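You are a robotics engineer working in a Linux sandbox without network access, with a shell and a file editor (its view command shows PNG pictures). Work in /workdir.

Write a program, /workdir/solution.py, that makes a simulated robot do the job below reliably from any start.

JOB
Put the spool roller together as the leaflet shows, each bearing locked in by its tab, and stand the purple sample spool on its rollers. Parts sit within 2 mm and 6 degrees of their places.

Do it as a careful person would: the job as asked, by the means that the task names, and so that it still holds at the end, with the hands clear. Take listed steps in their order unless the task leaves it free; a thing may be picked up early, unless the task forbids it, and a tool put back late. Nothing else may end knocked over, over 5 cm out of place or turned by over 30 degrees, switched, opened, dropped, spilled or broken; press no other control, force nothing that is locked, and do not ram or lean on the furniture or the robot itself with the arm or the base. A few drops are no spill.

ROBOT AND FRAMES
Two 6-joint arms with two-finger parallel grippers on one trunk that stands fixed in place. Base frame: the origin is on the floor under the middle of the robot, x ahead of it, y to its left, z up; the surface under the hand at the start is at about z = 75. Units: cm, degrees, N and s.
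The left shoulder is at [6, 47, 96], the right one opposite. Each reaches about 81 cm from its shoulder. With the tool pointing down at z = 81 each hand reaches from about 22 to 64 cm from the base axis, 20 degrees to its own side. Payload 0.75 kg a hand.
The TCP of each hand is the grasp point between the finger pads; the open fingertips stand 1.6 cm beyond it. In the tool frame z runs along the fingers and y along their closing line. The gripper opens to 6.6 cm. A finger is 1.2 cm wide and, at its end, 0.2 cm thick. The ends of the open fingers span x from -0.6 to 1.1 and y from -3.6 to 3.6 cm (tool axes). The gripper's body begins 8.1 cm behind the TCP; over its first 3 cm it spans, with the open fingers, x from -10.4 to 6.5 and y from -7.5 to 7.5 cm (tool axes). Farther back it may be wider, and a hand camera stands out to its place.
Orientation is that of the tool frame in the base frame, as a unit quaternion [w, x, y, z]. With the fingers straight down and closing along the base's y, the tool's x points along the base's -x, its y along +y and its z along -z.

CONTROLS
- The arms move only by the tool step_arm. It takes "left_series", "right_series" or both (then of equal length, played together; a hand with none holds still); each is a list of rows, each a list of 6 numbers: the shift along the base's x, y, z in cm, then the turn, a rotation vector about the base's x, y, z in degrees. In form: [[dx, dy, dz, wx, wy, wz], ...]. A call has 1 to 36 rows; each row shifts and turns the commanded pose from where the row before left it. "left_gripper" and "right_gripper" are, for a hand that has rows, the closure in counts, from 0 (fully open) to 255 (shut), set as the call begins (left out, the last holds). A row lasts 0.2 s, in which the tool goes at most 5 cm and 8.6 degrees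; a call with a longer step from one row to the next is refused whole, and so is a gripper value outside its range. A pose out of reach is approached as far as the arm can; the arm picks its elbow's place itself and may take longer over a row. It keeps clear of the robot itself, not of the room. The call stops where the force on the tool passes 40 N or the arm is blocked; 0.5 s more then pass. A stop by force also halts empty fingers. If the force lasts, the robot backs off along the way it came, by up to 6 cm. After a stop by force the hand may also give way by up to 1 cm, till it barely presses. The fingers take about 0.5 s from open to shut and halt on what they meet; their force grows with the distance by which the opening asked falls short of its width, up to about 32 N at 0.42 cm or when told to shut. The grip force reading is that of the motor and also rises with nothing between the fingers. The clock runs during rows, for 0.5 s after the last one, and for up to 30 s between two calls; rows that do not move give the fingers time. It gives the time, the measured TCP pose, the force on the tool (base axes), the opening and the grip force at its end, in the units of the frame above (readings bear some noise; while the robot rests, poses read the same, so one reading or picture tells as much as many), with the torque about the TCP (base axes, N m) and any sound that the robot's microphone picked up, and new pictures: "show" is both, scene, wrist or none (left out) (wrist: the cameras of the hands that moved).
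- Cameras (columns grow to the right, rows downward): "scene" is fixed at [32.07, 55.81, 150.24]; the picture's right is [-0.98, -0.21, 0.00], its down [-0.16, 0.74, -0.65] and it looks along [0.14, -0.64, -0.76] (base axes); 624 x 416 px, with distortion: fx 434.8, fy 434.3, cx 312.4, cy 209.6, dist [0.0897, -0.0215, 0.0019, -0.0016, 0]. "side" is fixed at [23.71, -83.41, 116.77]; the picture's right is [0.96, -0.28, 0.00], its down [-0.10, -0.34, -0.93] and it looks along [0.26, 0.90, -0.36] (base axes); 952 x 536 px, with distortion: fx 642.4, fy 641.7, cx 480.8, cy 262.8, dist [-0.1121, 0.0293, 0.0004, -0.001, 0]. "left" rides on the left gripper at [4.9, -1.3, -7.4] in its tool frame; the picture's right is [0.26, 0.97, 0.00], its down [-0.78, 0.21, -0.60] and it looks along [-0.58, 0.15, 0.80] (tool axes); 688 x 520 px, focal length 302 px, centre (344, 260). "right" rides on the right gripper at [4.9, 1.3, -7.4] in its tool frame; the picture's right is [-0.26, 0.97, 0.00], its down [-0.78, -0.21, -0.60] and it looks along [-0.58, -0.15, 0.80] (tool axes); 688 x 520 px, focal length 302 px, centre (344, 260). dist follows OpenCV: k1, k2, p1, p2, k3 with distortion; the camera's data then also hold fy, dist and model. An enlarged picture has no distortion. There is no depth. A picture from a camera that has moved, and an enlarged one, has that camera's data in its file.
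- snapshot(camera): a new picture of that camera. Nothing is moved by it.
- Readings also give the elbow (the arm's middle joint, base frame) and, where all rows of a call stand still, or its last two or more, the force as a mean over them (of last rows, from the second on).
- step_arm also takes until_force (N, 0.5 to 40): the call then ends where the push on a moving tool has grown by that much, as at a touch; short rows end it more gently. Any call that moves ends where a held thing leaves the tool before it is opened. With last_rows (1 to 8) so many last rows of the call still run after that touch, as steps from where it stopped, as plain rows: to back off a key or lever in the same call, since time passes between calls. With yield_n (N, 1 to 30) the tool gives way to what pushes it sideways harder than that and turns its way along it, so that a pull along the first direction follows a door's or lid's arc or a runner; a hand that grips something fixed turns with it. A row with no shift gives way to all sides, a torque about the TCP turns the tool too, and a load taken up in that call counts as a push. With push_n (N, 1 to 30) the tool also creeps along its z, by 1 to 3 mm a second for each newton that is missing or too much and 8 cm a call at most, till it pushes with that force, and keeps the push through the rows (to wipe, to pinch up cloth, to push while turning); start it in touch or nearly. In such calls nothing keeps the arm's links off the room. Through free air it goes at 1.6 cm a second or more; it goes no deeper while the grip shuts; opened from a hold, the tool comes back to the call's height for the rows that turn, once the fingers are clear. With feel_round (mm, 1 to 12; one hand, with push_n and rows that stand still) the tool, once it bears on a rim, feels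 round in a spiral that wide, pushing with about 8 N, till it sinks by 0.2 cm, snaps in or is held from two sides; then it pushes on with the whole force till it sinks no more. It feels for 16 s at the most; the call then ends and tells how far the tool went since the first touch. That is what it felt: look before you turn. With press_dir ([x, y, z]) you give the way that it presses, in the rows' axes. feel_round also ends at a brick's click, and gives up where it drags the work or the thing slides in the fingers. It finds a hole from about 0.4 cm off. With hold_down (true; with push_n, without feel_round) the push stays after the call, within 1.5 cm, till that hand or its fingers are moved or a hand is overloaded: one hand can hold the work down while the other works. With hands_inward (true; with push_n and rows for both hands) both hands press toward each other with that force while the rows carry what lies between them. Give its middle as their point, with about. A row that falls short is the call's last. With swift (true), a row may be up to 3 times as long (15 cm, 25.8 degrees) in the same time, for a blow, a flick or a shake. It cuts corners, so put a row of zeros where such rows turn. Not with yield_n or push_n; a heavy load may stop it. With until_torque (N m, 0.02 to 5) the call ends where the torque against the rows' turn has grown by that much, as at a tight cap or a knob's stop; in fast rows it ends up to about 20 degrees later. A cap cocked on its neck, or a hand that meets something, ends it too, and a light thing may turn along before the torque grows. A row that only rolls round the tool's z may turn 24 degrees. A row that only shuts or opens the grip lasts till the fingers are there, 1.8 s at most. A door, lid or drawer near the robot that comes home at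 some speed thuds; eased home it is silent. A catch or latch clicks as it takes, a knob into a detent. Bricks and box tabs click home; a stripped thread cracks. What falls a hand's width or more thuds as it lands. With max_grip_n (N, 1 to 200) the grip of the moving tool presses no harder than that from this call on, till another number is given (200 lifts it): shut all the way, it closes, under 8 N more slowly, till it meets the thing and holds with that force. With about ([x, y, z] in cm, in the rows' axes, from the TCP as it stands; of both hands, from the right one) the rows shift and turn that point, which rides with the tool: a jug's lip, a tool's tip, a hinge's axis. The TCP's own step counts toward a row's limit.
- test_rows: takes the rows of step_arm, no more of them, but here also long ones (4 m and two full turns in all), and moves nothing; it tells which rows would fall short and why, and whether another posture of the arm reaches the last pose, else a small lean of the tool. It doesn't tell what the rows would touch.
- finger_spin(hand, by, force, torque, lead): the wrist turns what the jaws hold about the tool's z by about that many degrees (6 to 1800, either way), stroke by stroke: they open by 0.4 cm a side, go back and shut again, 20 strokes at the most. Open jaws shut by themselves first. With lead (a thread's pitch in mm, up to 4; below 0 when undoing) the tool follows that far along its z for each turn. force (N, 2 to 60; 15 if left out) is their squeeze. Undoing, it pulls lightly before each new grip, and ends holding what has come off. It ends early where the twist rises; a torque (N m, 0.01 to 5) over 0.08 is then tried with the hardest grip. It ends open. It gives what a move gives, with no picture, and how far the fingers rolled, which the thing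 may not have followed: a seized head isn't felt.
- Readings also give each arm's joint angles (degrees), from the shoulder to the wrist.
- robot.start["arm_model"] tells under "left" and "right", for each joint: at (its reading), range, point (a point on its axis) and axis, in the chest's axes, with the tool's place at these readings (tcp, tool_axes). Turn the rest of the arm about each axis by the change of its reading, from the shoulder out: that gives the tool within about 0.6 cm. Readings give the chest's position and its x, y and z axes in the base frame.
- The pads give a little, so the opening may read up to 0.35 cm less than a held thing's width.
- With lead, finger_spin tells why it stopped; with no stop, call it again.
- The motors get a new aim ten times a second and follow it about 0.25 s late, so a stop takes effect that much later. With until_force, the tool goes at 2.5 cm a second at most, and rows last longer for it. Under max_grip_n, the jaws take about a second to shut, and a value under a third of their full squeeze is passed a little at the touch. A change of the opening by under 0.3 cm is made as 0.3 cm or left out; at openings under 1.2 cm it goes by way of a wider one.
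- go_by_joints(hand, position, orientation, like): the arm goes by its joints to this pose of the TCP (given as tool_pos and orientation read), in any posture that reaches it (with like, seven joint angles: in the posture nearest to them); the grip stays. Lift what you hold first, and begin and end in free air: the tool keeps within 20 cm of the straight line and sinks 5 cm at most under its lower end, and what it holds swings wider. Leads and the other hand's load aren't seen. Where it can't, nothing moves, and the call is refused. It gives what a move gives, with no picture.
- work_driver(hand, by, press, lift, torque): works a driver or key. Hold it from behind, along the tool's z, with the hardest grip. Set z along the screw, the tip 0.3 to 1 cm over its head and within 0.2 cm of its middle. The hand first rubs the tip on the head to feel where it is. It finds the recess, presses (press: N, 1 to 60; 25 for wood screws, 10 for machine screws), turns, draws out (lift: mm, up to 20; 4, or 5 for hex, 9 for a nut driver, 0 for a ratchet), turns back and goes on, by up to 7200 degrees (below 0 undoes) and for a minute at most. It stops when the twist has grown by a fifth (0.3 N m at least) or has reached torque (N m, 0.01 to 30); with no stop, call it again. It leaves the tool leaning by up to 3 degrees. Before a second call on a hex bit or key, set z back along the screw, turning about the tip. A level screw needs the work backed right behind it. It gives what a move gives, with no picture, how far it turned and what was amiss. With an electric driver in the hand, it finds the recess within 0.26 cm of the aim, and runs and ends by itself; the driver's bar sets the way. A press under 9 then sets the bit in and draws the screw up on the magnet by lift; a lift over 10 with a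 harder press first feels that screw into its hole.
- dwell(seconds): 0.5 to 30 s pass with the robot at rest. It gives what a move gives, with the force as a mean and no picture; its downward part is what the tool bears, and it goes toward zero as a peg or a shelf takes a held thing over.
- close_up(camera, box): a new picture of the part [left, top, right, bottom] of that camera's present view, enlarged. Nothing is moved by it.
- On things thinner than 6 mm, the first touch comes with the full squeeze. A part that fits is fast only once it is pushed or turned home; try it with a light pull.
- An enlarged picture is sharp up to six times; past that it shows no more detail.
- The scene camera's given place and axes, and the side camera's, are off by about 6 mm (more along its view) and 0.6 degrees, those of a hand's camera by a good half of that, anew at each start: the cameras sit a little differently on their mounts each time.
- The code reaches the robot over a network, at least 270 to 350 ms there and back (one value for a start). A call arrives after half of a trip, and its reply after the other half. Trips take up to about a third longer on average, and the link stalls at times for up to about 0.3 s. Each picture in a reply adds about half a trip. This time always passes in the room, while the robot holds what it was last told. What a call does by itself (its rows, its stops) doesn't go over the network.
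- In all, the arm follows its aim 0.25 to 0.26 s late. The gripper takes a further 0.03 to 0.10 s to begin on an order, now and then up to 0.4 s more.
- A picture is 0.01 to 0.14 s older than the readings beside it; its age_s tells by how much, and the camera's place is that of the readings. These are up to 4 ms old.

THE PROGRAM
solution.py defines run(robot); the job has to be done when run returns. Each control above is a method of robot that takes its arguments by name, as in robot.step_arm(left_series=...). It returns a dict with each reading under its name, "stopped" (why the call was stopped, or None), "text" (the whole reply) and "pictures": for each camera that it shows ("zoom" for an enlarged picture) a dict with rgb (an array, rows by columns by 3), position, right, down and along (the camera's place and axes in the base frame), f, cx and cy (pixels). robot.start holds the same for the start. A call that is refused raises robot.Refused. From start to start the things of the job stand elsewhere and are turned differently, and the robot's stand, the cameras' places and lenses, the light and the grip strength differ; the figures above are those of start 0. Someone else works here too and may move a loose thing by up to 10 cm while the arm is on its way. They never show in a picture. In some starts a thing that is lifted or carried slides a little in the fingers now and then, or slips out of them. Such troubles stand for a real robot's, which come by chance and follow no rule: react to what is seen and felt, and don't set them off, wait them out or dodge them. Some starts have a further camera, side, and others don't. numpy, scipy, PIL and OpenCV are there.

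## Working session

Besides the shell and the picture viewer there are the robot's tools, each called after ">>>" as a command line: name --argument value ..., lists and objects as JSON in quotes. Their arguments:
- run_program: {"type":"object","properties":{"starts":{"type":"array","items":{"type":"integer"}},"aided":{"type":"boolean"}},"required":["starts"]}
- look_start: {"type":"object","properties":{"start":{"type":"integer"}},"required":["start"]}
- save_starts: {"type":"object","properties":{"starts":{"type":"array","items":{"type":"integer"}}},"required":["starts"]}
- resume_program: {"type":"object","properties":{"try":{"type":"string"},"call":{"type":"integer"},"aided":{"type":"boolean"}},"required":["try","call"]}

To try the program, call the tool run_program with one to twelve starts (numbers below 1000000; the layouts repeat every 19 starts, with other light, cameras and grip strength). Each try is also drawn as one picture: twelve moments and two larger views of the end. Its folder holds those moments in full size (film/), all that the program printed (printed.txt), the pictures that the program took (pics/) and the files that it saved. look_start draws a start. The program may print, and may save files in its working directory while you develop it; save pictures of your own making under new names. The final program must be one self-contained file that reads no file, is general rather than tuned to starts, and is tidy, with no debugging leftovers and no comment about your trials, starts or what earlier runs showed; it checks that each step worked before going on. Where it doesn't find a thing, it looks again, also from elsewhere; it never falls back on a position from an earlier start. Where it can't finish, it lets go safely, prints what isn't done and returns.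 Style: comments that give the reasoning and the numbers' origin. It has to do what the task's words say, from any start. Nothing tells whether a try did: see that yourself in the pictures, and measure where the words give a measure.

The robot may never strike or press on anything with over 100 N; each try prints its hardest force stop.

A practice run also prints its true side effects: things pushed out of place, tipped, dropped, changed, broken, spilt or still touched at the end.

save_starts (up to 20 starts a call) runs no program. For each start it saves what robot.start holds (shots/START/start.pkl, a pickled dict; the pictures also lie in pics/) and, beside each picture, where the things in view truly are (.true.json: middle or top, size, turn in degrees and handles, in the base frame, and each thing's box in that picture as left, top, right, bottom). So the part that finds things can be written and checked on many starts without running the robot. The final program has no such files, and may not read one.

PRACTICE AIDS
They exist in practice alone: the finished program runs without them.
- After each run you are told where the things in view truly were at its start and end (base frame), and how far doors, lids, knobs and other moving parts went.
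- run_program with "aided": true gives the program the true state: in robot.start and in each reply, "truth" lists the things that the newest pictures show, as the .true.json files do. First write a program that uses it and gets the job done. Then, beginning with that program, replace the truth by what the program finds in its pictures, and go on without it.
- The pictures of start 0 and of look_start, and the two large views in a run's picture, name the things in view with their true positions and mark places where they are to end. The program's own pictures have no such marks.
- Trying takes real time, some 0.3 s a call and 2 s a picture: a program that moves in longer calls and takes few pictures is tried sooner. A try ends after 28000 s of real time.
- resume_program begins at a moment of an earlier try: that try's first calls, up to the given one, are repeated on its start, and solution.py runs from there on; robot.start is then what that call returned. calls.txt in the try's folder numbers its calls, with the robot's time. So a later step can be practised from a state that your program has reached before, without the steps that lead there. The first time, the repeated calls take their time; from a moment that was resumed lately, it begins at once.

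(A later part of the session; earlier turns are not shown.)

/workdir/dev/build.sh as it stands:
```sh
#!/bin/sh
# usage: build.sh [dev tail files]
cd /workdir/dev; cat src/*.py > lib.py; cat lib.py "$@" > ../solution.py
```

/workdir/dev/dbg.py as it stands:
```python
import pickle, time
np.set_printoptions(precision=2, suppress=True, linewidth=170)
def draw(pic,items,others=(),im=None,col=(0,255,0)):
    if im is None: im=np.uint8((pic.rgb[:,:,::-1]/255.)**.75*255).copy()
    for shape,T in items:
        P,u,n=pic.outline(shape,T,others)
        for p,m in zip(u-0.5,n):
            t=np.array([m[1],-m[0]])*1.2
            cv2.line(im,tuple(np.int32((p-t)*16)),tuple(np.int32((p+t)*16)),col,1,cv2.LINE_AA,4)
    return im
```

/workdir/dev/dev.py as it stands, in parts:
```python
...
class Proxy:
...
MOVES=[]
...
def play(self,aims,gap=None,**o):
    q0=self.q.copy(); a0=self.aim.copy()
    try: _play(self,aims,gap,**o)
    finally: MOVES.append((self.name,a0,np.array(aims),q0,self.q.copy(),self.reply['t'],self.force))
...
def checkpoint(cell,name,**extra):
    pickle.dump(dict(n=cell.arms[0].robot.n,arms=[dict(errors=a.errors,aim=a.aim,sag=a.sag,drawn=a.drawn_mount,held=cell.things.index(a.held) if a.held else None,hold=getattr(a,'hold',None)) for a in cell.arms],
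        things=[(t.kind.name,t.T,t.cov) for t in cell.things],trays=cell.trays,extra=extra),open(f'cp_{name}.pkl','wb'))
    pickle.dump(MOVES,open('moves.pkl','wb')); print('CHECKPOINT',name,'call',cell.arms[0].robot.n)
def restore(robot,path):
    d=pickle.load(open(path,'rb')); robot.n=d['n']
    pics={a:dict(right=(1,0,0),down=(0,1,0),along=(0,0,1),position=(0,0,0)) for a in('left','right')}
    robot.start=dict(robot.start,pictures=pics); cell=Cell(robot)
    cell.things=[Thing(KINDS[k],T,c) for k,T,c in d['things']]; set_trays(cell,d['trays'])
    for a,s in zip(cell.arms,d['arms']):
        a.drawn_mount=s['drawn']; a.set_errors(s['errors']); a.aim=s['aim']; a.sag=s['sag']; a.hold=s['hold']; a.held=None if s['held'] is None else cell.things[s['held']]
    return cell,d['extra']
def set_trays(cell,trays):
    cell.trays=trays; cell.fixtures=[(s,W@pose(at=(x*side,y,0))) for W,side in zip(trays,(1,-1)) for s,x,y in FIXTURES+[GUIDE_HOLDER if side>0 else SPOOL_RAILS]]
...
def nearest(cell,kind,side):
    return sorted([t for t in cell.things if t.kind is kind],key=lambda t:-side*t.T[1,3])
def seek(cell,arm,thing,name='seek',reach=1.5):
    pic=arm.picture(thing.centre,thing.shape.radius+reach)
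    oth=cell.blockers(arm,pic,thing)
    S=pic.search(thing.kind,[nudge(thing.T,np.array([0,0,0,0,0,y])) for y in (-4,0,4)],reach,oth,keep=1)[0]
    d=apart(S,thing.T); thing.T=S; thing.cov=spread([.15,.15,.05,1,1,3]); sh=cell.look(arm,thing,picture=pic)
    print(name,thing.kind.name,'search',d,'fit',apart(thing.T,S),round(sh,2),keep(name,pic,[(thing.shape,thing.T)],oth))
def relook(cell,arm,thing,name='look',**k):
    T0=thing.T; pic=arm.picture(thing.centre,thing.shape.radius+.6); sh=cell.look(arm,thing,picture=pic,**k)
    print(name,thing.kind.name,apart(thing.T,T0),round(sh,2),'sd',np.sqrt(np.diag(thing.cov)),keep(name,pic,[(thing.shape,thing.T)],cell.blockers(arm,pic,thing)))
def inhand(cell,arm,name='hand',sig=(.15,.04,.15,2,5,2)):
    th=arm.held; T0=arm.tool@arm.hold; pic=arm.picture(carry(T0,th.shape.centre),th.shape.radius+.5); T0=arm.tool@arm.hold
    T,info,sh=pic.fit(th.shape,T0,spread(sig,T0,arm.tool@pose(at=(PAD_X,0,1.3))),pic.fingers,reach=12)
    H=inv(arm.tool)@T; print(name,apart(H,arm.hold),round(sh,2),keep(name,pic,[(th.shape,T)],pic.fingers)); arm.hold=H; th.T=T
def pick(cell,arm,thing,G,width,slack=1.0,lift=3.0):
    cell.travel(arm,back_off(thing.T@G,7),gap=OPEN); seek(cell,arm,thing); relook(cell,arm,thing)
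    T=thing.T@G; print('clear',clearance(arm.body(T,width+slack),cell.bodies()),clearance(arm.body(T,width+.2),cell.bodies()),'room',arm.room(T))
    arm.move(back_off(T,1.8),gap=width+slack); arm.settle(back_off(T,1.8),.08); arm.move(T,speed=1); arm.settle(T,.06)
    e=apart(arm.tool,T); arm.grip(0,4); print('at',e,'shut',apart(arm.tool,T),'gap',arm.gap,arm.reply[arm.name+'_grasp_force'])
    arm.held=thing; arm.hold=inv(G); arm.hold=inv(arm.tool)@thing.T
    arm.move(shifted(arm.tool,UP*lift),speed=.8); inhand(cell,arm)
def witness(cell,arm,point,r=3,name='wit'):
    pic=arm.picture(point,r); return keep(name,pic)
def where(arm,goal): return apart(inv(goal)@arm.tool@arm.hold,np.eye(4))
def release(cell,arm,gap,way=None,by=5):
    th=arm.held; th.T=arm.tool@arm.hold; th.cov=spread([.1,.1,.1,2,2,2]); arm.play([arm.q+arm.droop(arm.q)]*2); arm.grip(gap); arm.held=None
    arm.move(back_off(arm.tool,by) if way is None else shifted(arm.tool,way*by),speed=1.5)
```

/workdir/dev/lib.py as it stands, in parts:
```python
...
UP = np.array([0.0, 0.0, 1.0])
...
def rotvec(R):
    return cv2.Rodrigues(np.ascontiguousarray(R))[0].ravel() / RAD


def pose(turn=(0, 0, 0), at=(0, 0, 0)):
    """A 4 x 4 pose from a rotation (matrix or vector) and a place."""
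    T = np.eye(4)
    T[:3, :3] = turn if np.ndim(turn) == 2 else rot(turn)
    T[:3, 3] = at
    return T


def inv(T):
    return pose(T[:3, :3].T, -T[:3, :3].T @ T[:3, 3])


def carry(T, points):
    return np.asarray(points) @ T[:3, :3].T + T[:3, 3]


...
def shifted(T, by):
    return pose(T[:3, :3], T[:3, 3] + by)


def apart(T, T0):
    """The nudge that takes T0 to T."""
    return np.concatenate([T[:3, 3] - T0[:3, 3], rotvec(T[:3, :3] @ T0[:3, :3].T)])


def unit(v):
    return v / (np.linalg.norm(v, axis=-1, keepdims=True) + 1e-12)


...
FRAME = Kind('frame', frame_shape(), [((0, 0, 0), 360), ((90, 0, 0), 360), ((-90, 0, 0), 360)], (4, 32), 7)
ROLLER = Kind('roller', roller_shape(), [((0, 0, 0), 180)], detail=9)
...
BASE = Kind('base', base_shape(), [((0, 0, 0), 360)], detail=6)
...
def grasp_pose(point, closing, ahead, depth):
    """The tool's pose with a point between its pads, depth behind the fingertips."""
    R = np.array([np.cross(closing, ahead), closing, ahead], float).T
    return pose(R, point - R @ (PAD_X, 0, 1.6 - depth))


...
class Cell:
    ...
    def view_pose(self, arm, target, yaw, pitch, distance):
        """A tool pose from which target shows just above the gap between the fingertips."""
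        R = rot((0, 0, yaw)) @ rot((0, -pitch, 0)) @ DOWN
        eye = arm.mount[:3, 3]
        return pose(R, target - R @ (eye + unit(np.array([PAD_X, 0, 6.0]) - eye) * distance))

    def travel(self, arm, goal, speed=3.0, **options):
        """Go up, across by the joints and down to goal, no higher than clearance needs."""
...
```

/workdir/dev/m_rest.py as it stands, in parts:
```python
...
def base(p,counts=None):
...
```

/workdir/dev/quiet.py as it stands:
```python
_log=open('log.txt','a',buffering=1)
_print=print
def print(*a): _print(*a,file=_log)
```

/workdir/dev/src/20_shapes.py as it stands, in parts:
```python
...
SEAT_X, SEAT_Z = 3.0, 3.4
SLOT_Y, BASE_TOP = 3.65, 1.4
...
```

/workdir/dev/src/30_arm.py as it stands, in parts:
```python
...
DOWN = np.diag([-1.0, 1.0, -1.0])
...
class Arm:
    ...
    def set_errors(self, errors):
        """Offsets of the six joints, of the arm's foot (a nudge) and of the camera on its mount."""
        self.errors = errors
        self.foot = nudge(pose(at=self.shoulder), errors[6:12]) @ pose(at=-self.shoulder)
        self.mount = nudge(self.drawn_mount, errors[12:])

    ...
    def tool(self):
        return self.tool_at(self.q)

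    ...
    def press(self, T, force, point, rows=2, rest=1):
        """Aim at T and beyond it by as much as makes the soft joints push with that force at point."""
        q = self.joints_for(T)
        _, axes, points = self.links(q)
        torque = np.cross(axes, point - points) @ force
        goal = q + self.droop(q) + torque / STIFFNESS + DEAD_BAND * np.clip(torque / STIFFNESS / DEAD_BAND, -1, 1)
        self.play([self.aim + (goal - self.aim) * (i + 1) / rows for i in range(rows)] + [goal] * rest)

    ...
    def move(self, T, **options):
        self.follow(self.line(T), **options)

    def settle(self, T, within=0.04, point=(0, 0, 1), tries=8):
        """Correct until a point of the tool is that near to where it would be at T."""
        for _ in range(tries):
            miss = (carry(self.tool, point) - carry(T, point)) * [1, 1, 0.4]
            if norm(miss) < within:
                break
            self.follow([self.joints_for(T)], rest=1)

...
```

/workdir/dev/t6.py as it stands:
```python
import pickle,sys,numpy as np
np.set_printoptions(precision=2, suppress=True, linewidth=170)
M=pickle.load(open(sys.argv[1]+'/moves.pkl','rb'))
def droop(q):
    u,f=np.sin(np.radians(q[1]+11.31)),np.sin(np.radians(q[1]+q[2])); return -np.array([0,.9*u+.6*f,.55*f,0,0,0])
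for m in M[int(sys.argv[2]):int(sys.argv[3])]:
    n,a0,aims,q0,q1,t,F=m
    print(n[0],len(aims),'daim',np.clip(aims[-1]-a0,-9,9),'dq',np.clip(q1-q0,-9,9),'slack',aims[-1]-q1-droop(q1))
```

```bash
cd /workdir/dev; python3 t6.py ../runs/009_start9 24 100; head -50 ../runs/009_start9/calls.txt | cut -c1-200 | tail -12
```

```text
l 23 daim [ 9.    9.   -9.    0.31 -9.   -9.  ] dq [ 9.    9.   -9.    0.38 -9.   -9.  ] slack [ 0.27  1.06 -0.92 -0.03 -0.12 -0.1 ]
r 16 daim [ 9.   -5.67  9.    1.4  -9.   -9.  ] dq [ 9.   -6.07  9.    1.59 -9.   -9.  ] slack [ 0.59  0.01  0.11 -0.25 -0.67  0.2 ]
l 17 daim [-6.77 -9.    9.   -0.39 -6.81  9.  ] dq [-6.23 -8.69  9.   -0.42 -6.65  9.  ] slack [-0.25 -0.83  0.72  0.01 -0.3   0.54]
l 6 daim [ 0.33  5.51  3.75  0.09 -8.21  0.71] dq [-0.04  3.94  3.93 -0.05 -8.13  1.26] slack [ 0.13  0.79  0.41  0.07 -0.34  0.03]
l 2 daim [ 0.14  0.25 -0.89  0.01  0.03 -0.5 ] dq [ 0.04  0.11  0.03  0.   -0.15  0.03] slack [ 0.24  0.93 -0.51  0.07 -0.17 -0.5 ]
l 2 daim [ 0.02  0.18 -0.21 -0.    0.24 -0.32] dq [-0.05  0.17 -0.04  0.21  0.02 -0.74] slack [ 0.31  0.94 -0.68 -0.14  0.04 -0.08]
l 2 daim [ 0.09  0.08 -0.18 -0.29  0.02  0.32] dq [ 0.15  0.09  0.02 -0.49 -0.14  0.08] slack [ 0.25  0.94 -0.89  0.06  0.21  0.16]
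l 2 daim [-0.24 -0.25 -0.2   0.36  0.26  0.08] dq [ 0.    0.04 -0.31 -0.    0.26  0.35] slack [ 0.01  0.64 -0.77  0.42  0.21 -0.11]
l 5 daim [-0.01  2.28  1.33  0.16 -2.84 -0.33] dq [ 0.01  1.98  0.34  0.33 -2.43 -0.  ] slack [-0.01  0.95  0.2   0.25 -0.21 -0.44]
l 2 daim [-0.03 -0.41  0.16 -0.21 -0.14 -0.13] dq [-0.03  0.02  0.35  0.18 -0.54 -0.49] slack [-0.02  0.51  0.01 -0.15  0.2  -0.09]
l 2 daim [ 0.05 -0.11 -0.7  -0.28  0.39  0.36] dq [ 0.01 -0.01 -0.26 -0.34  0.8   0.  ] slack [ 0.03  0.41 -0.43 -0.09 -0.21  0.28]
l 2 daim [-0.03  0.07  0.79  0.24 -0.49  0.16] dq [ 0.02  0.02  0.16  0.01 -0.92  0.23] slack [-0.02  0.46  0.2   0.15  0.22  0.2 ]
l 2 daim [-0.04 -0.14 -0.29  0.04  0.46 -0.04] dq [ 0.    0.03 -0.06 -0.04  0.43  0.15] slack [-0.07  0.29 -0.03  0.23  0.25  0.01]
l 4 daim [0. 0. 0. 0. 0. 0.] dq [ 0.01 -0.04  0.05  0.   -0.01  0.01] slack [-0.08  0.33 -0.08  0.23  0.26 -0.  ]
l 7 daim [ 0.14 -3.81 -1.64 -0.13  4.41 -0.04] dq [ 0.01 -2.82 -0.85  0.1   4.22  0.04] slack [ 0.05 -0.68 -0.85 -0.    0.45 -0.09]
l 8 daim [ 4.05  9.   -9.    0.28  9.    9.  ] dq [ 3.83  9.   -9.    0.24  9.    9.  ] slack [ 0.28  0.82 -0.73 -0.03  0.18  0.33]
l 3 daim [ 0.16  1.56  1.54 -0.78 -2.71  0.65] dq [ 0.05  1.6   0.86 -0.62 -2.48  0.81] slack [ 0.36  0.64  0.08 -0.23 -0.12  0.18]
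l 2 daim [ 0.01 -1.31  0.07  0.09 -0.06 -0.29] dq [ 0.16  0.01  0.04 -0.28 -0.07 -0.08] slack [ 0.22 -0.67  0.11  0.14 -0.11 -0.03]
l 2 daim [-0.39 -0.11 -0.07  0.33  0.05 -0.01] dq [-0.02 -0.09  0.15  0.55 -0.02 -0.01] slack [-0.16 -0.69 -0.12 -0.09 -0.04 -0.02]
l 2 daim [ 0.03 -0.   -0.63 -0.37  0.02 -0.  ] dq [-0.06  0.04 -0.17 -0.45  0.15 -0.11] slack [-0.07 -0.73 -0.58 -0.01 -0.17  0.08]
l 2 daim [ 0.12 -0.1   0.68  0.3  -0.25  0.11] dq [ 0.07 -0.21  0.17 -0.07 -0.53  0.32] slack [-0.01 -0.62 -0.07  0.36  0.11 -0.12]
l 2 daim [-0.13  1.12 -0.66  0.14  0.42 -0.34] dq [-0.04  0.01 -0.04  0.49  0.17 -0.11] slack [-0.11  0.49 -0.68  0.    0.35 -0.36]
l 2 daim [ 0.08 -0.03  0.15 -0.35  0.12 -0.09] dq [ 0.01  0.05 -0.11 -0.02  0.32 -0.33] slack [-0.04  0.42 -0.42 -0.33  0.15 -0.13]
l 2 daim [-0.02 -0.28  0.38 -0.14 -0.28  0.3 ] dq [ 0.   -0.03  0.07 -0.66 -0.13  0.14] slack [-0.07  0.17 -0.12  0.19  0.01  0.03]
l 2 daim [-0.01  0.2  -0.26  0.46  0.11 -0.06] dq [ 0.01 -0.02  0.05  0.28 -0.01 -0.1 ] slack [-0.08  0.4  -0.43  0.37  0.12  0.08]
l 4 daim [-0.02  0.58  0.53  0.09 -0.62  0.11] dq [ 0.01  0.07  0.07 -0.02 -0.56  0.12] slack [-0.1   0.91  0.02  0.48  0.06  0.06]
l 3 daim [-0.01  0.48  0.15  0.1  -0.35 -0.08] dq [-0.08  0.2   0.07  0.15 -0.06  0.08] slack [-0.04  1.19  0.1   0.43 -0.23 -0.1 ]
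l 3 daim [ 0.11  0.15 -0.04 -0.09 -0.44 -0.01] dq [0. 0. 0. 0. 0. 0.] slack [ 0.07  1.34  0.05  0.33 -0.67 -0.11]
l 3 daim [-0.    0.27  0.11 -0.   -0.38  0.  ] dq [-0.02 -0.03  0.08  0.06 -0.15 -0.05] slack [ 0.1   1.65  0.08  0.27 -0.9  -0.06]
l 3 daim [-0.    0.28  0.1  -0.   -0.38  0.  ] dq [ 0.14  0.65  0.26  0.18 -0.95 -0.07] slack [-0.04  1.27 -0.08  0.08 -0.33  0.02]
l 3 daim [ 0.09  0.29  0.49  0.24  0.32 -0.06] dq [-0.23  0.05  0.26  0.24 -0.45  0.01] slack [ 0.28  1.51  0.14  0.08  0.45 -0.05]
l 3 daim [-0.23  0.65  0.62  0.22 -0.41  0.01] dq [-0.03 -0.06  0.11  0.07 -0.15  0.05] slack [ 0.08  2.22  0.64  0.23  0.19 -0.09]
l 3 daim [-0.03  1.08  0.81  0.03 -0.08  0.06] dq [-0.02 -0.    0.01  0.   -0.   -0.02] slack [ 0.07  3.3   1.44  0.26  0.12 -0.01]
l 2 daim [ 0.04 -2.84 -1.79  0.02 -0.08  0.01] dq [-0.05 -0.   -0.01  0.15  0.03 -0.08] slack [ 0.1   0.42 -0.28  0.17 -0.05  0.04]
l 3 daim [0. 0. 0. 0. 0. 0.] dq [ 0.06  0.01  0.02  0.13 -0.23  0.12] slack [ 0.04  0.41 -0.3   0.04  0.18 -0.07]
l 8 daim [ 0.01 -5.29 -3.81  0.25  8.06  0.12] dq [ 0.06 -4.38 -3.    0.22  7.97  0.04] slack [-0.   -0.52 -1.09  0.07  0.27  0.01]
r 15 daim [-9.    7.55 -9.   -1.62  9.    9.  ] dq [-9.    7.94 -9.   -1.94  9.    9.  ] slack [-0.19 -0.08 -0.07 -0.09 -0.07  0.33]
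l 24 daim [-9.   -9.    9.   -0.47  9.   -9.  ] dq [-9.  -9.   9.  -0.5  9.  -9. ] slack [-0.14 -0.61  0.61 -0.02 -0.01 -0.23]
r 23 daim [ 9.    9.   -9.    0.73 -9.   -9.  ] dq [ 9.    9.   -9.    0.86 -9.   -9.  ] slack [ 0.27  0.69 -0.54 -0.21 -0.07 -0.4 ]
l 15 daim [ 9.   -6.65  9.   -4.38 -9.   -9.  ] dq [ 9.   -7.32  9.   -5.13 -9.   -9.  ] slack [ 0.01 -0.14  0.65  0.72 -0.96 -1.02]
r 17 daim [-6.66 -9.    9.   -0.41 -9.    9.  ] dq [-6.19 -9.    9.   -0.75 -9.    9.  ] slack [-0.28 -0.41  0.07  0.16  0.18  0.33]
r 6 daim [-0.32  6.81  2.95  0.91 -8.26 -0.21] dq [-0.22  5.95  2.67  0.83 -8.3   0.24] slack [-0.31  0.43  0.38  0.12  0.1   0.01]
r 2 daim [ 0.05 -1.41  0.18 -0.34 -0.02 -0.28] dq [-0.06 -0.36  0.41 -0.32 -0.11  0.02] slack [-0.2  -0.63  0.15  0.09  0.19 -0.28]
r 5 daim [ 0.17  3.31  0.58  0.26 -2.77 -0.14] dq [-0.04  2.02  0.64  0.61 -2.7  -0.29] slack [ 0.01  0.67  0.07 -0.26  0.12 -0.13]
r 2 daim [ 0.07  0.06 -0.77 -0.51  0.08  0.2 ] dq [ 0.01  0.09 -0.18 -0.52  0.21  0.12] slack [ 0.08  0.65 -0.52 -0.25 -0.   -0.04]
r 4 daim [0. 0. 0. 0. 0. 0.] dq [ 0.02  0.02 -0.04 -0.21  0.03  0.04] slack [ 0.06  0.63 -0.49 -0.04 -0.03 -0.08]
r 8 daim [-0.16 -4.62 -1.26 -0.13  4.79  0.06] dq [-0.07 -3.37 -1.14 -0.05  4.6  -0.2 ] slack [-0.04 -0.64 -0.58 -0.13  0.16  0.18]
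r 9 daim [ 4.63  9.   -9.   -0.7   9.   -1.97] dq [ 4.19  9.   -9.   -0.69  9.   -1.69] slack [ 0.32  0.66 -0.28 -0.06 -0.24 -0.17]
r 3 daim [ 0.15  1.25  2.35  0.46 -3.39 -0.25] dq [ 0.05  1.05  1.81  0.3  -3.49  0.11] slack [ 0.38  0.77  0.42  0.06 -0.24 -0.45]
r 2 daim [-0.05  0.07 -0.38 -0.22  0.32 -0.17] dq [ 0.02  0.25  0.06 -0.01  0.41 -0.56] slack [ 0.31  0.59 -0.03 -0.15 -0.34 -0.06]
r 2 daim [-0.04 -1.28 -0.22 -0.02 -0.33  0.37] dq [ 0.01  0.   -0.16  0.02 -0.42  0.  ] slack [ 0.26 -0.7  -0.1  -0.19 -0.25  0.3 ]
r 2 daim [-0.01 -0.09  0.66 -0.06  0.32  0.17] dq [-0.02  0.02 -0.04  0.04  0.34 -0.04] slack [ 0.27 -0.8   0.6  -0.28 -0.26  0.51]
r 2 daim [ 0.05 -0.1   0.09 -0.08 -0.28  0.19] dq [ 0.01 -0.02  0.02  0.    0.    0.01] slack [ 0.3  -0.88  0.68 -0.36 -0.54  0.69]
r 2 daim [-0.02 -0.09  0.06 -0.08 -0.08  0.18] dq [ 0.12  0.02  0.03 -0.46 -0.23  0.88] slack [ 0.17 -0.99  0.72  0.02 -0.39 -0.01]
r 2 daim [-0.23 -0.1  -0.02  0.4   0.26 -0.54] dq [ 0.01 -0.2   0.1   0.    0.09  0.01] slack [-0.07 -0.89  0.59  0.42 -0.22 -0.56]
r 2 daim [-0.03  0.8  -0.37  0.2  -0.09 -0.35] dq [-0.03 -0.13  0.22  0.42 -0.22 -0.53] slack [-0.08  0.04  0.    0.2  -0.09 -0.37]
r 2 daim [ 0.05  0.98 -0.67 -0.25  0.3   0.03] dq [-0.01  0.29 -0.13  0.02  0.   -0.25] slack [-0.02  0.74 -0.54 -0.06  0.2  -0.1 ]
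r 3 daim [ 0.01  0.27  0.61 -0.07 -0.58  0.3 ] dq [ 0.    0.05 -0.01 -0.02 -0.2   0.01] slack [-0.01  0.96  0.08 -0.11 -0.18  0.2 ]
r 3 daim [-0.    0.37  0.3  -0.04 -0.44  0.12] dq [-0.12  0.03  0.15 -0.12 -0.42  0.06] slack [ 0.11  1.3   0.23 -0.04 -0.2   0.26]
r 3 daim [ 0.2   0.14 -0.09  0.09 -0.33 -0.01] dq [ 0.09  0.8  -0.06  0.05 -0.25 -0.04] slack [ 0.22  0.65  0.2   0.   -0.27  0.29]
r 3 daim [ 0.    0.27  0.11 -0.   -0.38  0.  ] dq [ 0.    0.08  0.11 -0.1  -0.25  0.05] slack [ 0.22  0.85  0.2   0.1  -0.4   0.25]
r 3 daim [ 0.    0.28  0.1  -0.   -0.37  0.  ] dq [-0.    0.04 -0.05  0.    0.01 -0.  ] slack [ 0.22  1.09  0.35  0.1  -0.78  0.25]
r 3 daim [ 0.02  0.58  0.2  -0.08  0.65 -0.14] dq [-0.06  0.01  0.07  0.08 -0.16  0.04] slack [ 0.29  1.66  0.48 -0.06  0.03  0.07]
r 3 daim [-0.06  0.61  0.42  0.07 -0.22  0.04] dq [ 0.03 -0.04  0.07 -0.1  -0.11  0.06] slack [ 0.21  2.3   0.82  0.1  -0.09  0.06]
r 3 daim [ 0.03  1.09  0.75 -0.11 -0.2   0.07] dq [-0.02  0.03 -0.04 -0.    0.01 -0.02] slack [ 0.25  3.36  1.61 -0.01 -0.3   0.14]
r 2 daim [-0.01 -2.73 -1.94  0.09  0.4  -0.07] dq [ 0.04 -0.05  0.08 -0.13 -0.02  0.11] slack [ 0.2   0.58 -0.21  0.16 -0.05 -0.01]
r 3 daim [0. 0. 0. 0. 0. 0.] dq [ 0.02  0.01 -0.01  0.    0.01  0.01] slack [ 0.18  0.58 -0.2   0.16 -0.06 -0.02]
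r 8 daim [ 0.04 -5.32 -3.76 -0.1   8.23  0.02] dq [ 0.02 -3.8  -3.77  0.09  8.46  0.04] slack [ 0.2  -0.96 -0.17 -0.04 -0.29 -0.04]
l 16 daim [-9.    8.09 -9.    5.23  9.    9.  ] dq [-9.    7.85 -9.    5.96  9.    8.9 ] slack [-0.4   0.47 -0.66  0.15  0.17 -0.02]
r 24 daim [-9.   -9.    9.    0.49  9.   -9.  ] dq [-9.   -9.    9.    0.37  9.   -9.  ] slack [-0.2  -0.21  0.57  0.05 -0.17 -0.26]
39 76.9 s close_up
40 80.4 s step_arm
41 80.7 s close_up
42 82.6 s step_arm
43 82.9 s close_up
44 84.7 s step_arm
45 85.1 s close_up
46 89.8 s step_arm
47 95.2 s step_arm
48 95.5 s close_up
49 96.1 s close_up
50 100.3 s step_arm
```

```bash
cd /workdir/dev; cat > e7.py <<'EOF'
def run(robot):
    robot=Proxy(robot); cell,_=restore(robot,'/workdir/runs/009_start9/cp_frameright.pkl')
    arm=cell.arms[0]; base=nearest(cell,BASE,1)[0]
    T=pose(DOWN,base.T[:3,3]+[0,10,14]); cell.travel(arm,T)
    def go(aims,tag):
        a0=arm.aim.copy(); q0=arm.q.copy(); arm.play(aims)
        print(tag,'aim',arm.aim-A0,'q',arm.q-Q0,'J',np.array(arm.reply['left_joint angles']),'tcp',(arm.tool[:3,3]-P0)*10,round(arm.reply['t'],1))
    A0=arm.aim.copy(); Q0=arm.q.copy(); P0=arm.tool[:3,3].copy()
    for i in range(4): go([arm.aim],'still')
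    for i in range(2): go([arm.aim]*10,'still10')
    for sgn in (1,-1):
        for i in range(14): go([arm.aim+sgn*np.array([.06,0,0,.1,.1,.1])]*2,'ramp%d'%sgn)
    for sgn in (1,-1):
        for i in range(14): go([arm.aim+sgn*np.array([0,.15,.12,0,0,0])]*2,'big%d'%sgn)
    for k in range(6):
        s=(-1)**k; go([A0+s*2*(1-(i+1)/8) for i in range(8)]+[A0]*3 if False else [A0+s*2]*3,'away'); go([A0+s*2*(1-(i+1)/8) for i in range(8)]+[A0]*3,'back%d'%s)
    for k in range(6):
        s=(-1)**k; go([A0+s*2]*3,'away'); go([A0+s*1.5*(-.62)**i for i in range(9) for _ in (0,1)]+[A0]*2,'dither%d'%s)
    pickle.dump(MOVES,open('moves.pkl','wb'))
EOF
./build.sh dbg.py quiet.py dev.py e7.py
```

```text
(no output)
```

>>> resume_program --try "009_start9" --call 140

```text
start 9: the program ran to its end; ended at 385 s after 87 calls; force stops 0; side effects: none; picture: runs/010_start9/film.png
truly, at the start (base frame, cm): roller base middle [35.3, -0.3, 75.7], turned -85.0 degrees; side frame middle [32.7, 12.9, 77.9], turned 88.0 degrees; roller middle [39.1, 21.0, 76.7], turned -92.0 degrees; small bearing middle [27.8, 18.4, 76.5], turned -92.0 degrees; locking tab middle [27.5, 23.2, 77.2], turned -92.0 degrees; small bearing middle [32.8, 18.2, 76.5], turned -92.0 degrees; locking tab middle [33.0, 23.0, 77.2], turned -92.0 degrees; side frame middle [32.0, -15.2, 77.9], turned -91.0 degrees; roller middle [38.1, -23.7, 76.7], turned -91.0 degrees; small bearing middle [26.9, -20.4, 76.5], turned -91.0 degrees; locking tab middle [26.3, -25.2, 77.2], turned -91.0 degrees; small bearing middle [31.9, -20.5, 76.5], turned -91.0 degrees; locking tab middle [31.8, -25.3, 77.2], turned -91.0 degrees; filament guide middle [33.3, 33.2, 77.7], turned -92.0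 degrees; sample spool middle [31.7, -36.3, 82.0], turned -91.0 degrees; spool tray middle [31.8, -27.5, 75.6], turned -91.0 degrees
truly, at the end (base frame, cm): roller base middle [35.4, -0.5, 75.7], turned -84.0 degrees; side frame middle [34.9, 3.8, 77.9], turned 96.0 degrees; roller middle [38.9, 21.3, 76.7], turned -92.0 degrees; small bearing middle [27.6, 18.7, 76.5], turned -92.0 degrees; locking tab middle [27.3, 23.5, 77.2], turned -92.0 degrees; small bearing middle [32.6, 18.5, 76.5], turned -92.0 degrees; locking tab middle [32.8, 23.3, 77.2], turned -92.0 degrees; side frame middle [35.8, -4.7, 77.9], turned -84.0 degrees; roller middle [38.1, -23.7, 76.7], turned -91.0 degrees; small bearing middle [26.9, -20.4, 76.5], turned -91.0 degrees; locking tab middle [26.3, -25.2, 77.2], turned -91.0 degrees; small bearing middle [31.9, -20.5, 76.5], turned -91.0 degrees; locking tab middle [31.8, -25.3, 77.2], turned -91.0 degrees; filament guide middle [33.1, 33.5, 77.7], turned -92.0 degrees; sample spool middle [31.7, -36.3, 82.0], turned -91.0 degrees; roller tray middle [32.9, 25.5, 75.6], turned -92.0 degrees
```

```bash
cd /workdir/runs/010_start9; cut -c1-190 log.txt | sed 's/J \[[^]]*\]//' | grep -v away
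```

```text
still aim [0. 0. 0. 0. 0. 0.] q [ 0.01  0.03 -0.08 -0.    0.04  0.01]  tcp [ 0.1 -0.2  0.1] 243.8
still aim [0. 0. 0. 0. 0. 0.] q [ 0.01 -0.05  0.04 -0.02 -0.15  0.02]  tcp [ 0.2  -0.31  0.22] 244.8
still aim [0. 0. 0. 0. 0. 0.] q [ 0.02 -0.01 -0.02 -0.02 -0.13  0.03]  tcp [ 0.3  -0.51  0.22] 245.8
still aim [0. 0. 0. 0. 0. 0.] q [ 0.04  0.06 -0.14 -0.02 -0.08  0.05]  tcp [ 0.4  -0.91  0.22] 246.8
still10 aim [0. 0. 0. 0. 0. 0.] q [ 0.04  0.12 -0.26 -0.02 -0.02  0.05]  tcp [ 0.6  -1.21  0.32] 249.6
still10 aim [0. 0. 0. 0. 0. 0.] q [ 0.08  0.04 -0.18 -0.05 -0.18 -0.02]  tcp [ 0.6  -1.52  0.53] 252.5
ramp1 aim [0.06 0.   0.   0.1  0.1  0.1 ] q [ 0.08  0.06 -0.21 -0.05 -0.17 -0.01]  tcp [ 0.6  -1.62  0.54] 253.7
ramp1 aim [0.12 0.   0.   0.2  0.2  0.2 ] q [ 0.08  0.06 -0.2  -0.05 -0.18  0.1 ]  tcp [ 0.6  -1.62  0.54] 254.9
ramp1 aim [0.18 0.   0.   0.3  0.3  0.3 ] q [ 0.04  0.1  -0.27  0.08  0.07  0.36]  tcp [ 0.2 -1.2  0.5] 256.1
ramp1 aim [0.24 0.   0.   0.4  0.4  0.4 ] q [ 0.09  0.12 -0.34  0.1   0.28  0.4 ]  tcp [-0.39 -1.2   0.69] 257.3
ramp1 aim [0.3 0.  0.  0.5 0.5 0.5] q [ 0.24  0.12 -0.28  0.06  0.47  0.58]  tcp [-1.89 -1.12  0.37] 258.6
ramp1 aim [0.36 0.   0.   0.6  0.6  0.6 ] q [ 0.31  0.13 -0.38  0.06  0.55  0.64]  tcp [-2.18 -1.63  0.77] 259.8
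ramp1 aim [0.42 0.   0.   0.7  0.7  0.7 ] q [ 0.37  0.13 -0.38  0.06  0.55  0.7 ]  tcp [-2.58 -1.93  0.77] 261.0
ramp1 aim [0.48 0.   0.   0.8  0.8  0.8 ] q [ 0.38  0.18 -0.43  0.62  0.79  0.87]  tcp [-4.48 -2.61  0.59] 262.2
ramp1 aim [0.54 0.   0.   0.9  0.9  0.9 ] q [ 0.39  0.19 -0.43  0.62  0.79  0.88]  tcp [-4.58 -2.71  0.59] 263.4
ramp1 aim [0.6 0.  0.  1.  1.  1. ] q [ 0.55  0.23 -0.51  0.65  0.97  0.92]  tcp [-5.87 -3.32  0.58] 264.6
ramp1 aim [0.66 0.   0.   1.1  1.1  1.1 ] q [ 0.56  0.25 -0.53  0.65  0.98  0.93]  tcp [-5.87 -3.43  0.58] 265.8
ramp1 aim [0.72 0.   0.   1.2  1.2  1.2 ] q [ 0.64  0.1  -0.31  0.86  1.04  1.4 ]  tcp [-7.67 -3.33  0.75] 267.1
ramp1 aim [0.78 0.   0.   1.3  1.3  1.3 ] q [ 0.74  0.24 -0.54  0.89  1.28  1.5 ]  tcp [-8.26 -4.03  0.73] 268.3
ramp1 aim [0.84 0.   0.   1.4  1.4  1.4 ] q [ 0.82  0.24 -0.54  0.99  1.34  1.54]  tcp [-9.16 -4.44  0.72] 269.5
ramp-1 aim [0.78 0.   0.   1.3  1.3  1.3 ] q [ 0.86  0.24 -0.54  0.92  1.44  1.5 ]  tcp [-9.46 -4.24  0.71] 270.7
ramp-1 aim [0.72 0.   0.   1.2  1.2  1.2 ] q [ 0.86  0.23 -0.55  0.92  1.45  1.5 ]  tcp [-9.46 -4.24  0.81] 271.9
ramp-1 aim [0.66 0.   0.   1.1  1.1  1.1 ] q [ 0.83  0.26 -0.61  0.99  1.39  1.56]  tcp [-9.16 -4.64  0.92] 273.1
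ramp-1 aim [0.6 0.  0.  1.  1.  1. ] q [ 0.84  0.27 -0.63  0.99  1.4   1.57]  tcp [-9.16 -4.74  0.92] 274.3
ramp-1 aim [0.54 0.   0.   0.9  0.9  0.9 ] q [ 0.84  0.3  -0.68  0.99  1.42  1.57]  tcp [-9.06 -4.84  0.92] 275.5
ramp-1 aim [0.48 0.   0.   0.8  0.8  0.8 ] q [ 0.84  0.24 -0.61  0.95  0.68  1.1 ]  tcp [-7.58 -6.56  0.99] 276.8
ramp-1 aim [0.42 0.   0.   0.7  0.7  0.7 ] q [ 0.89  0.27 -0.63  0.78  0.71  1.1 ]  tcp [-7.47 -6.47  0.9 ] 278.0
ramp-1 aim [0.36 0.   0.   0.6  0.6  0.6 ] q [ 0.86  0.26 -0.63  0.51  0.67  1.04]  tcp [-6.48 -5.88  0.93] 279.2
ramp-1 aim [0.3 0.  0.  0.5 0.5 0.5] q [ 0.8   0.26 -0.63  0.51  0.68  0.98]  tcp [-6.08 -5.57  0.93] 280.4
ramp-1 aim [0.24 0.   0.   0.4  0.4  0.4 ] q [ 0.7   0.26 -0.62  0.51  0.67  1.  ]  tcp [-5.48 -5.06  0.93] 281.6
ramp-1 aim [0.18 0.   0.   0.3  0.3  0.3 ] q [ 0.56  0.29 -0.65  0.5   0.68  0.86]  tcp [-4.48 -4.44  0.83] 282.8
ramp-1 aim [0.12 0.   0.   0.2  0.2  0.2 ] q [ 0.54  0.28 -0.63  0.13  0.56  0.74]  tcp [-3.18 -3.86  0.77] 284.0
ramp-1 aim [0.06 0.   0.   0.1  0.1  0.1 ] q [ 0.46  0.28 -0.7   0.13  0.62  0.66]  tcp [-2.58 -3.54  1.07] 285.2
ramp-1 aim [ 0.  0.  0. -0.  0.  0.] q [ 0.36  0.25 -0.64  0.1  -0.14  0.56]  tcp [-0.4  -4.85  1.04] 286.4
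big1 aim [ 0.    0.15  0.12 -0.    0.    0.  ] q [ 0.33  0.3  -0.68 -0.14 -0.02  0.61]  tcp [ 0.3  -4.05  0.86] 287.7
big1 aim [ 0.    0.3   0.24 -0.    0.    0.  ] q [ 0.37  0.31 -0.67 -0.26  0.3   0.7 ]  tcp [-0.39 -3.06  0.74] 288.9
big1 aim [ 0.    0.45  0.36 -0.    0.    0.  ] q [ 0.38  0.36 -0.65 -0.29  0.08  0.71]  tcp [ 0.01 -3.56  0.25] 290.1
big1 aim [ 0.    0.6   0.48 -0.    0.    0.  ] q [ 0.35  0.79 -0.55 -0.32  0.37  0.69]  tcp [-0.98 -1.66 -3.81] 291.3
big1 aim [ 0.    0.75  0.6  -0.    0.    0.  ] q [ 0.35  0.81 -0.34 -0.35 -0.02  0.69]  tcp [-0.79 -1.77 -4.99] 292.5
big1 aim [ 0.    0.9   0.72 -0.    0.    0.  ] q [ 0.33  0.81 -0.14 -0.35 -0.22  0.66]  tcp [-0.9  -1.38 -5.99] 293.7
big1 aim [ 0.    1.05  0.84 -0.    0.    0.  ] q [ 0.34  1.22 -0.21 -0.32  0.16  0.55]  tcp [-1.98 -0.27 -9.06] 294.9
big1 aim [ 0.    1.2   0.96 -0.    0.    0.  ] q [ 0.3   1.22 -0.1  -0.07 -0.06  0.54]  tcp [-2.29 -0.76 -9.57] 296.1
big1 aim [ 0.    1.35  1.08 -0.    0.    0.  ] q [ 0.32  1.32  0.13 -0.19 -0.04  0.59]  tcp [ -2.99   0.53 -11.49] 297.4
big1 aim [ 0.   1.5  1.2 -0.   0.   0. ] q [ 0.29  1.27  0.34 -0.19 -0.2   0.44]  tcp [ -3.09   1.13 -12.09] 298.6
big1 aim [ 0.    1.65  1.32 -0.    0.    0.  ] q [ 0.29  1.78  0.32 -0.23  0.14  0.57]  tcp [ -4.08   2.63 -16.05] 299.8
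big1 aim [ 0.    1.8   1.44 -0.    0.    0.  ] q [ 0.28  1.88  0.21 -0.23  0.14  0.56]  tcp [ -3.78   2.33 -16.45] 301.0
big1 aim [ 0.    1.95  1.56 -0.    0.    0.  ] q [ 0.3   2.22  0.38 -0.27  0.46  0.59]  tcp [ -5.37   4.33 -19.91] 302.2
big1 aim [ 0.    2.1   1.68 -0.    0.    0.  ] q [ 0.23  2.14  0.56  0.02 -0.01  0.4 ]  tcp [ -5.18   3.54 -20.21] 303.4
big-1 aim [ 0.    1.95  1.56 -0.    0.    0.  ] q [ 0.28  2.2   0.55 -0.07  0.45  0.5 ]  tcp [ -6.27   4.74 -20.55] 304.6
big-1 aim [ 0.    1.8   1.44 -0.    0.    0.  ] q [ 0.25  2.17  0.61 -0.05  0.01  0.45]  tcp [ -5.38   3.83 -20.61] 305.9
big-1 aim [ 0.    1.65  1.32 -0.    0.    0.  ] q [ 0.2   2.17  0.6  -0.01  0.34  0.4 ]  tcp [ -5.88   4.85 -20.54] 307.1
big-1 aim [ 0.   1.5  1.2 -0.   0.   0. ] q [ 0.26  2.14  0.61 -0.15 -0.03  0.5 ]  tcp [ -5.08   3.83 -20.4 ] 308.3
big-1 aim [ 0.    1.35  1.08 -0.    0.    0.  ] q [ 0.23  2.2   0.51 -0.1   0.34  0.46]  tcp [ -5.48   4.54 -20.33] 309.5
big-1 aim [ 0.    1.2   0.96 -0.    0.    0.  ] q [ 0.23  2.15  0.45 -0.33  0.13  0.43]  tcp [ -4.28   4.13 -19.78] 310.7
big-1 aim [ 0.    1.05  0.84 -0.    0.    0.  ] q [ 0.23  2.19  0.35 -0.33  0.2   0.42]  tcp [ -4.08   3.93 -19.58] 311.9
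big-1 aim [ 0.    0.9   0.72 -0.    0.    0.  ] q [ 0.24  2.08  0.42 -0.28 -0.01  0.42]  tcp [ -3.98   3.33 -19.06] 313.1
big-1 aim [ 0.    0.75  0.6  -0.    0.    0.  ] q [ 0.26  2.11  0.2  -0.28  0.18  0.44]  tcp [ -3.78   2.83 -18.26] 314.3
big-1 aim [ 0.    0.6   0.48 -0.    0.    0.  ] q [ 0.24  2.03 -0.01 -0.23  0.22  0.42]  tcp [ -3.08   1.93 -16.55] 315.6
big-1 aim [ 0.    0.45  0.36 -0.    0.    0.  ] q [ 0.26  2.05 -0.45 -0.26  0.48  0.45]  tcp [ -2.17   0.74 -14.63] 316.8
big-1 aim [ 0.    0.3   0.24 -0.    0.    0.  ] q [ 0.22  1.74 -0.39 -0.2   0.07  0.39]  tcp [ -1.18  -0.46 -12.38] 318.0
big-1 aim [ 0.    0.15  0.12 -0.    0.    0.  ] q [ 0.21  1.73 -0.57 -0.17  0.41  0.37]  tcp [ -1.27  -0.25 -11.5 ] 319.2
big-1 aim [ 0.  0.  0. -0.  0.  0.] q [ 0.22  1.49 -0.69 -0.18  0.2   0.39]  tcp [-0.28 -1.65 -8.95] 320.4
back1 aim [0. 0. 0. 0. 0. 0.] q [ 0.42  1.52 -0.4  -0.06  0.52  0.67]  tcp [ -3.57  -0.77 -10.52] 324.8
back-1 aim [0. 0. 0. 0. 0. 0.] q [-0.01 -0.13 -0.9  -0.3  -0.33  0.1 ]  tcp [ 4.59 -4.11  5.55] 329.3
back1 aim [0. 0. 0. 0. 0. 0.] q [ 0.4   1.38 -0.47 -0.29  0.43  0.61]  tcp [-2.27 -0.87 -9.07] 333.7
back-1 aim [0. 0. 0. 0. 0. 0.] q [ 0.06  0.03 -1.22 -0.52  0.11  0.02]  tcp [ 4.7  -4.02  5.75] 338.1
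back1 aim [0. 0. 0. 0. 0. 0.] q [ 0.47  1.44 -0.21 -0.08  0.24  0.94]  tcp [ -3.78  -0.98 -10.8 ] 342.5
back-1 aim [0. 0. 0. 0. 0. 0.] q [-0.13 -0.09 -1.14 -0.11  0.02 -0.31]  tcp [ 4.9  -3.88  6.42] 347.0
dither1 aim [0. 0. 0. 0. 0. 0.] q [ 0.16  0.81 -1.09 -0.31  0.48  0.51]  tcp [ 1.72 -2.73 -1.37] 353.2
dither-1 aim [0. 0. 0. 0. 0. 0.] q [ 0.38  0.6  -0.64 -0.33  0.07  0.38]  tcp [-0.09 -3.17 -1.86] 359.4
dither1 aim [0. 0. 0. 0. 0. 0.] q [ 0.3   0.71 -0.95 -0.26  0.18  0.51]  tcp [ 0.91 -3.85 -1.26] 365.6
dither-1 aim [0. 0. 0. 0. 0. 0.] q [ 0.44  0.65 -0.84 -0.36  0.06  0.57]  tcp [ 0.21 -4.28 -1.24] 371.9
dither1 aim [0. 0. 0. 0. 0. 0.] q [ 0.17  0.82 -1.05 -0.26  0.17  0.62]  tcp [ 2.01 -3.54 -1.65] 378.1
dither-1 aim [0. 0. 0. 0. 0. 0.] q [ 0.42  1.05 -0.81 -0.28  0.11  0.74]  tcp [-0.39 -3.68 -4.69] 384.4
```

```bash
cd /workdir/dev; cat > e8.py <<'EOF'
def link(cell):
    L,R=cell.arms; base=nearest(cell,BASE,1)[0]; fl,fr=nearest(cell,FRAME,1)
    TR=fr.T.copy(); k=inv(base.T)@fr.T
    base.T=fl.T@inv(pose(at=(0,SLOT_Y,.53))); fr.T=base.T@k
    cell.travel(L,cell.view_pose(L,base.centre+UP*2,-60,15,24)); seek(cell,L,fr); relook(cell,L,fr); relook(cell,L,base); relook(cell,L,fl)
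    D=fr.T@inv(TR); D=pose((0,0,rotvec(D[:3,:3])[2])); D[:3,3]=fr.T[:3,3]-D[:3,:3]@TR[:3,3]; D[2,3]=0
    e=R.errors.copy(); e[6:12]=apart(D@R.foot@pose(at=R.shoulder),pose(at=R.shoulder)); R.set_errors(e); print('link',e[6:12])
    for t in cell.things:
        if t.T[1,3]<-10: t.T=D@t.T
    set_trays(cell,[cell.trays[0],D@cell.trays[1]])
def sound(arm): 
    t=arm.reply['text']; return [l for l in t.split('\n') if any(w in l.lower() for w in ('click','sound','hear','thud','snap'))]
def run(robot):
    robot=Proxy(robot); cell,_=restore(robot,'/workdir/runs/009_start9/cp_frameright.pkl')
    link(cell); checkpoint(cell,'link')
    base=nearest(cell,BASE,1)[0]; fl,fr=nearest(cell,FRAME,1)
    for arm in cell.arms:
        s=arm.side; other=cell.arms[s>0]
        ro=nearest(cell,ROLLER,s)[0]
        if ro.T[1,1]<0: ro.T=ro.T@pose((0,0,180))
        cell.travel(other,cell.view_pose(other,base.centre+[0,0,3],60*s,40,40))
        G=grasp_pose(np.zeros(3),np.array([-s,0,0]),-UP,0.45)
        pick(cell,arm,ro,G,1.8,1.5)
        def goal():
            a=carry(fl.T,(-s*SEAT_X,0,SEAT_Z)); b=carry(fr.T,(s*SEAT_X,0,SEAT_Z)); y=unit(a-b); x=unit(np.cross(y,UP))
            return pose(np.array([x,y,np.cross(x,y)]).T,(a+b)/2)
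        def tool(up): return shifted(goal(),UP*up)@inv(arm.hold)
        cell.travel(arm,tool(5)); inhand(cell,arm); relook(cell,arm,fl); relook(cell,arm,fr); print('frames apart',apart(inv(fl.T)@fr.T,pose((0,0,180))))
        checkpoint(cell,'hoverroller'+arm.name)
        pt=arm.hold[:3,3]
        arm.move(tool(3.2)); arm.settle(tool(3.2),.05,pt,3); print('over',where(arm,goal())); witness(cell,other,goal()[:3,3]+UP*2,6)
        for up in (2.4,1.8,1.2,.6,0):
            arm.move(tool(up),speed=.3,rest=1); print(up,where(arm,goal()),arm.force,sound(arm))
        for f in (3,8):
            arm.press(arm.tool,-UP*f,goal()[:3,3]); print('F',f,where(arm,goal()),arm.force,sound(arm))
        inhand(cell,arm); witness(cell,other,goal()[:3,3]+UP*2,6)
        release(cell,arm,2.8,UP,6); relook(cell,arm,ro); relook(cell,arm,fl); relook(cell,arm,fr); relook(cell,arm,base); print('seated',apart(inv(goal())@ro.T,np.eye(4)))
        checkpoint(cell,'roller'+arm.name)
    print(arm.reply['text'])
EOF
./build.sh dbg.py quiet.py dev.py e8.py
```

```text
(no output)
```

>>> resume_program --try "009_start9" --call 140

```text
start 9: the program ran to its end; ended at 377 s after 90 calls; force stops 0; side effects: none; picture: runs/011_start9/film.png
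truly, at the start (base frame, cm): roller base middle [35.3, -0.3, 75.7], turned -85.0 degrees; side frame middle [32.7, 12.9, 77.9], turned 88.0 degrees; roller middle [39.1, 21.0, 76.7], turned -92.0 degrees; small bearing middle [27.8, 18.4, 76.5], turned -92.0 degrees; locking tab middle [27.5, 23.2, 77.2], turned -92.0 degrees; small bearing middle [32.8, 18.2, 76.5], turned -92.0 degrees; locking tab middle [33.0, 23.0, 77.2], turned -92.0 degrees; side frame middle [32.0, -15.2, 77.9], turned -91.0 degrees; roller middle [38.1, -23.7, 76.7], turned -91.0 degrees; small bearing middle [26.9, -20.4, 76.5], turned -91.0 degrees; locking tab middle [26.3, -25.2, 77.2], turned -91.0 degrees; small bearing middle [31.9, -20.5, 76.5], turned -91.0 degrees; locking tab middle [31.8, -25.3, 77.2], turned -91.0 degrees; filament guide middle [33.3, 33.2, 77.7], turned -92.0 degrees; sample spool middle [31.7, -36.3, 82.0], turned -91.0 degrees; spool tray middle [31.8, -27.5, 75.6], turned -91.0 degrees
truly, at the end (base frame, cm): roller base middle [35.3, -0.5, 75.7], turned -84.0 degrees; side frame middle [34.9, 3.8, 77.9], turned 96.0 degrees; roller middle [32.4, -1.0, 80.3], turned -84.0 degrees; small bearing middle [27.6, 18.6, 76.5], turned -92.0 degrees; locking tab middle [27.3, 23.5, 77.2], turned -92.0 degrees; small bearing middle [32.6, 18.5, 76.5], turned -92.0 degrees; locking tab middle [32.8, 23.3, 77.2], turned -92.0 degrees; side frame middle [35.7, -4.8, 77.9], turned -84.0 degrees; roller middle [38.3, -0.3, 78.8], turned -84.0 degrees; small bearing middle [26.8, -20.5, 76.5], turned -91.0 degrees; locking tab middle [26.3, -25.2, 77.2], turned -91.0 degrees; small bearing middle [31.8, -20.5, 76.5], turned -91.0 degrees; locking tab middle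 [31.8, -25.3, 77.2], turned -91.0 degrees; filament guide middle [33.1, 33.5, 77.7], turned -92.0 degrees; sample spool middle [31.5, -36.3, 82.0], turned -91.0 degrees; roller tray middle [32.9, 25.5, 75.6], turned -92.0 degrees
```

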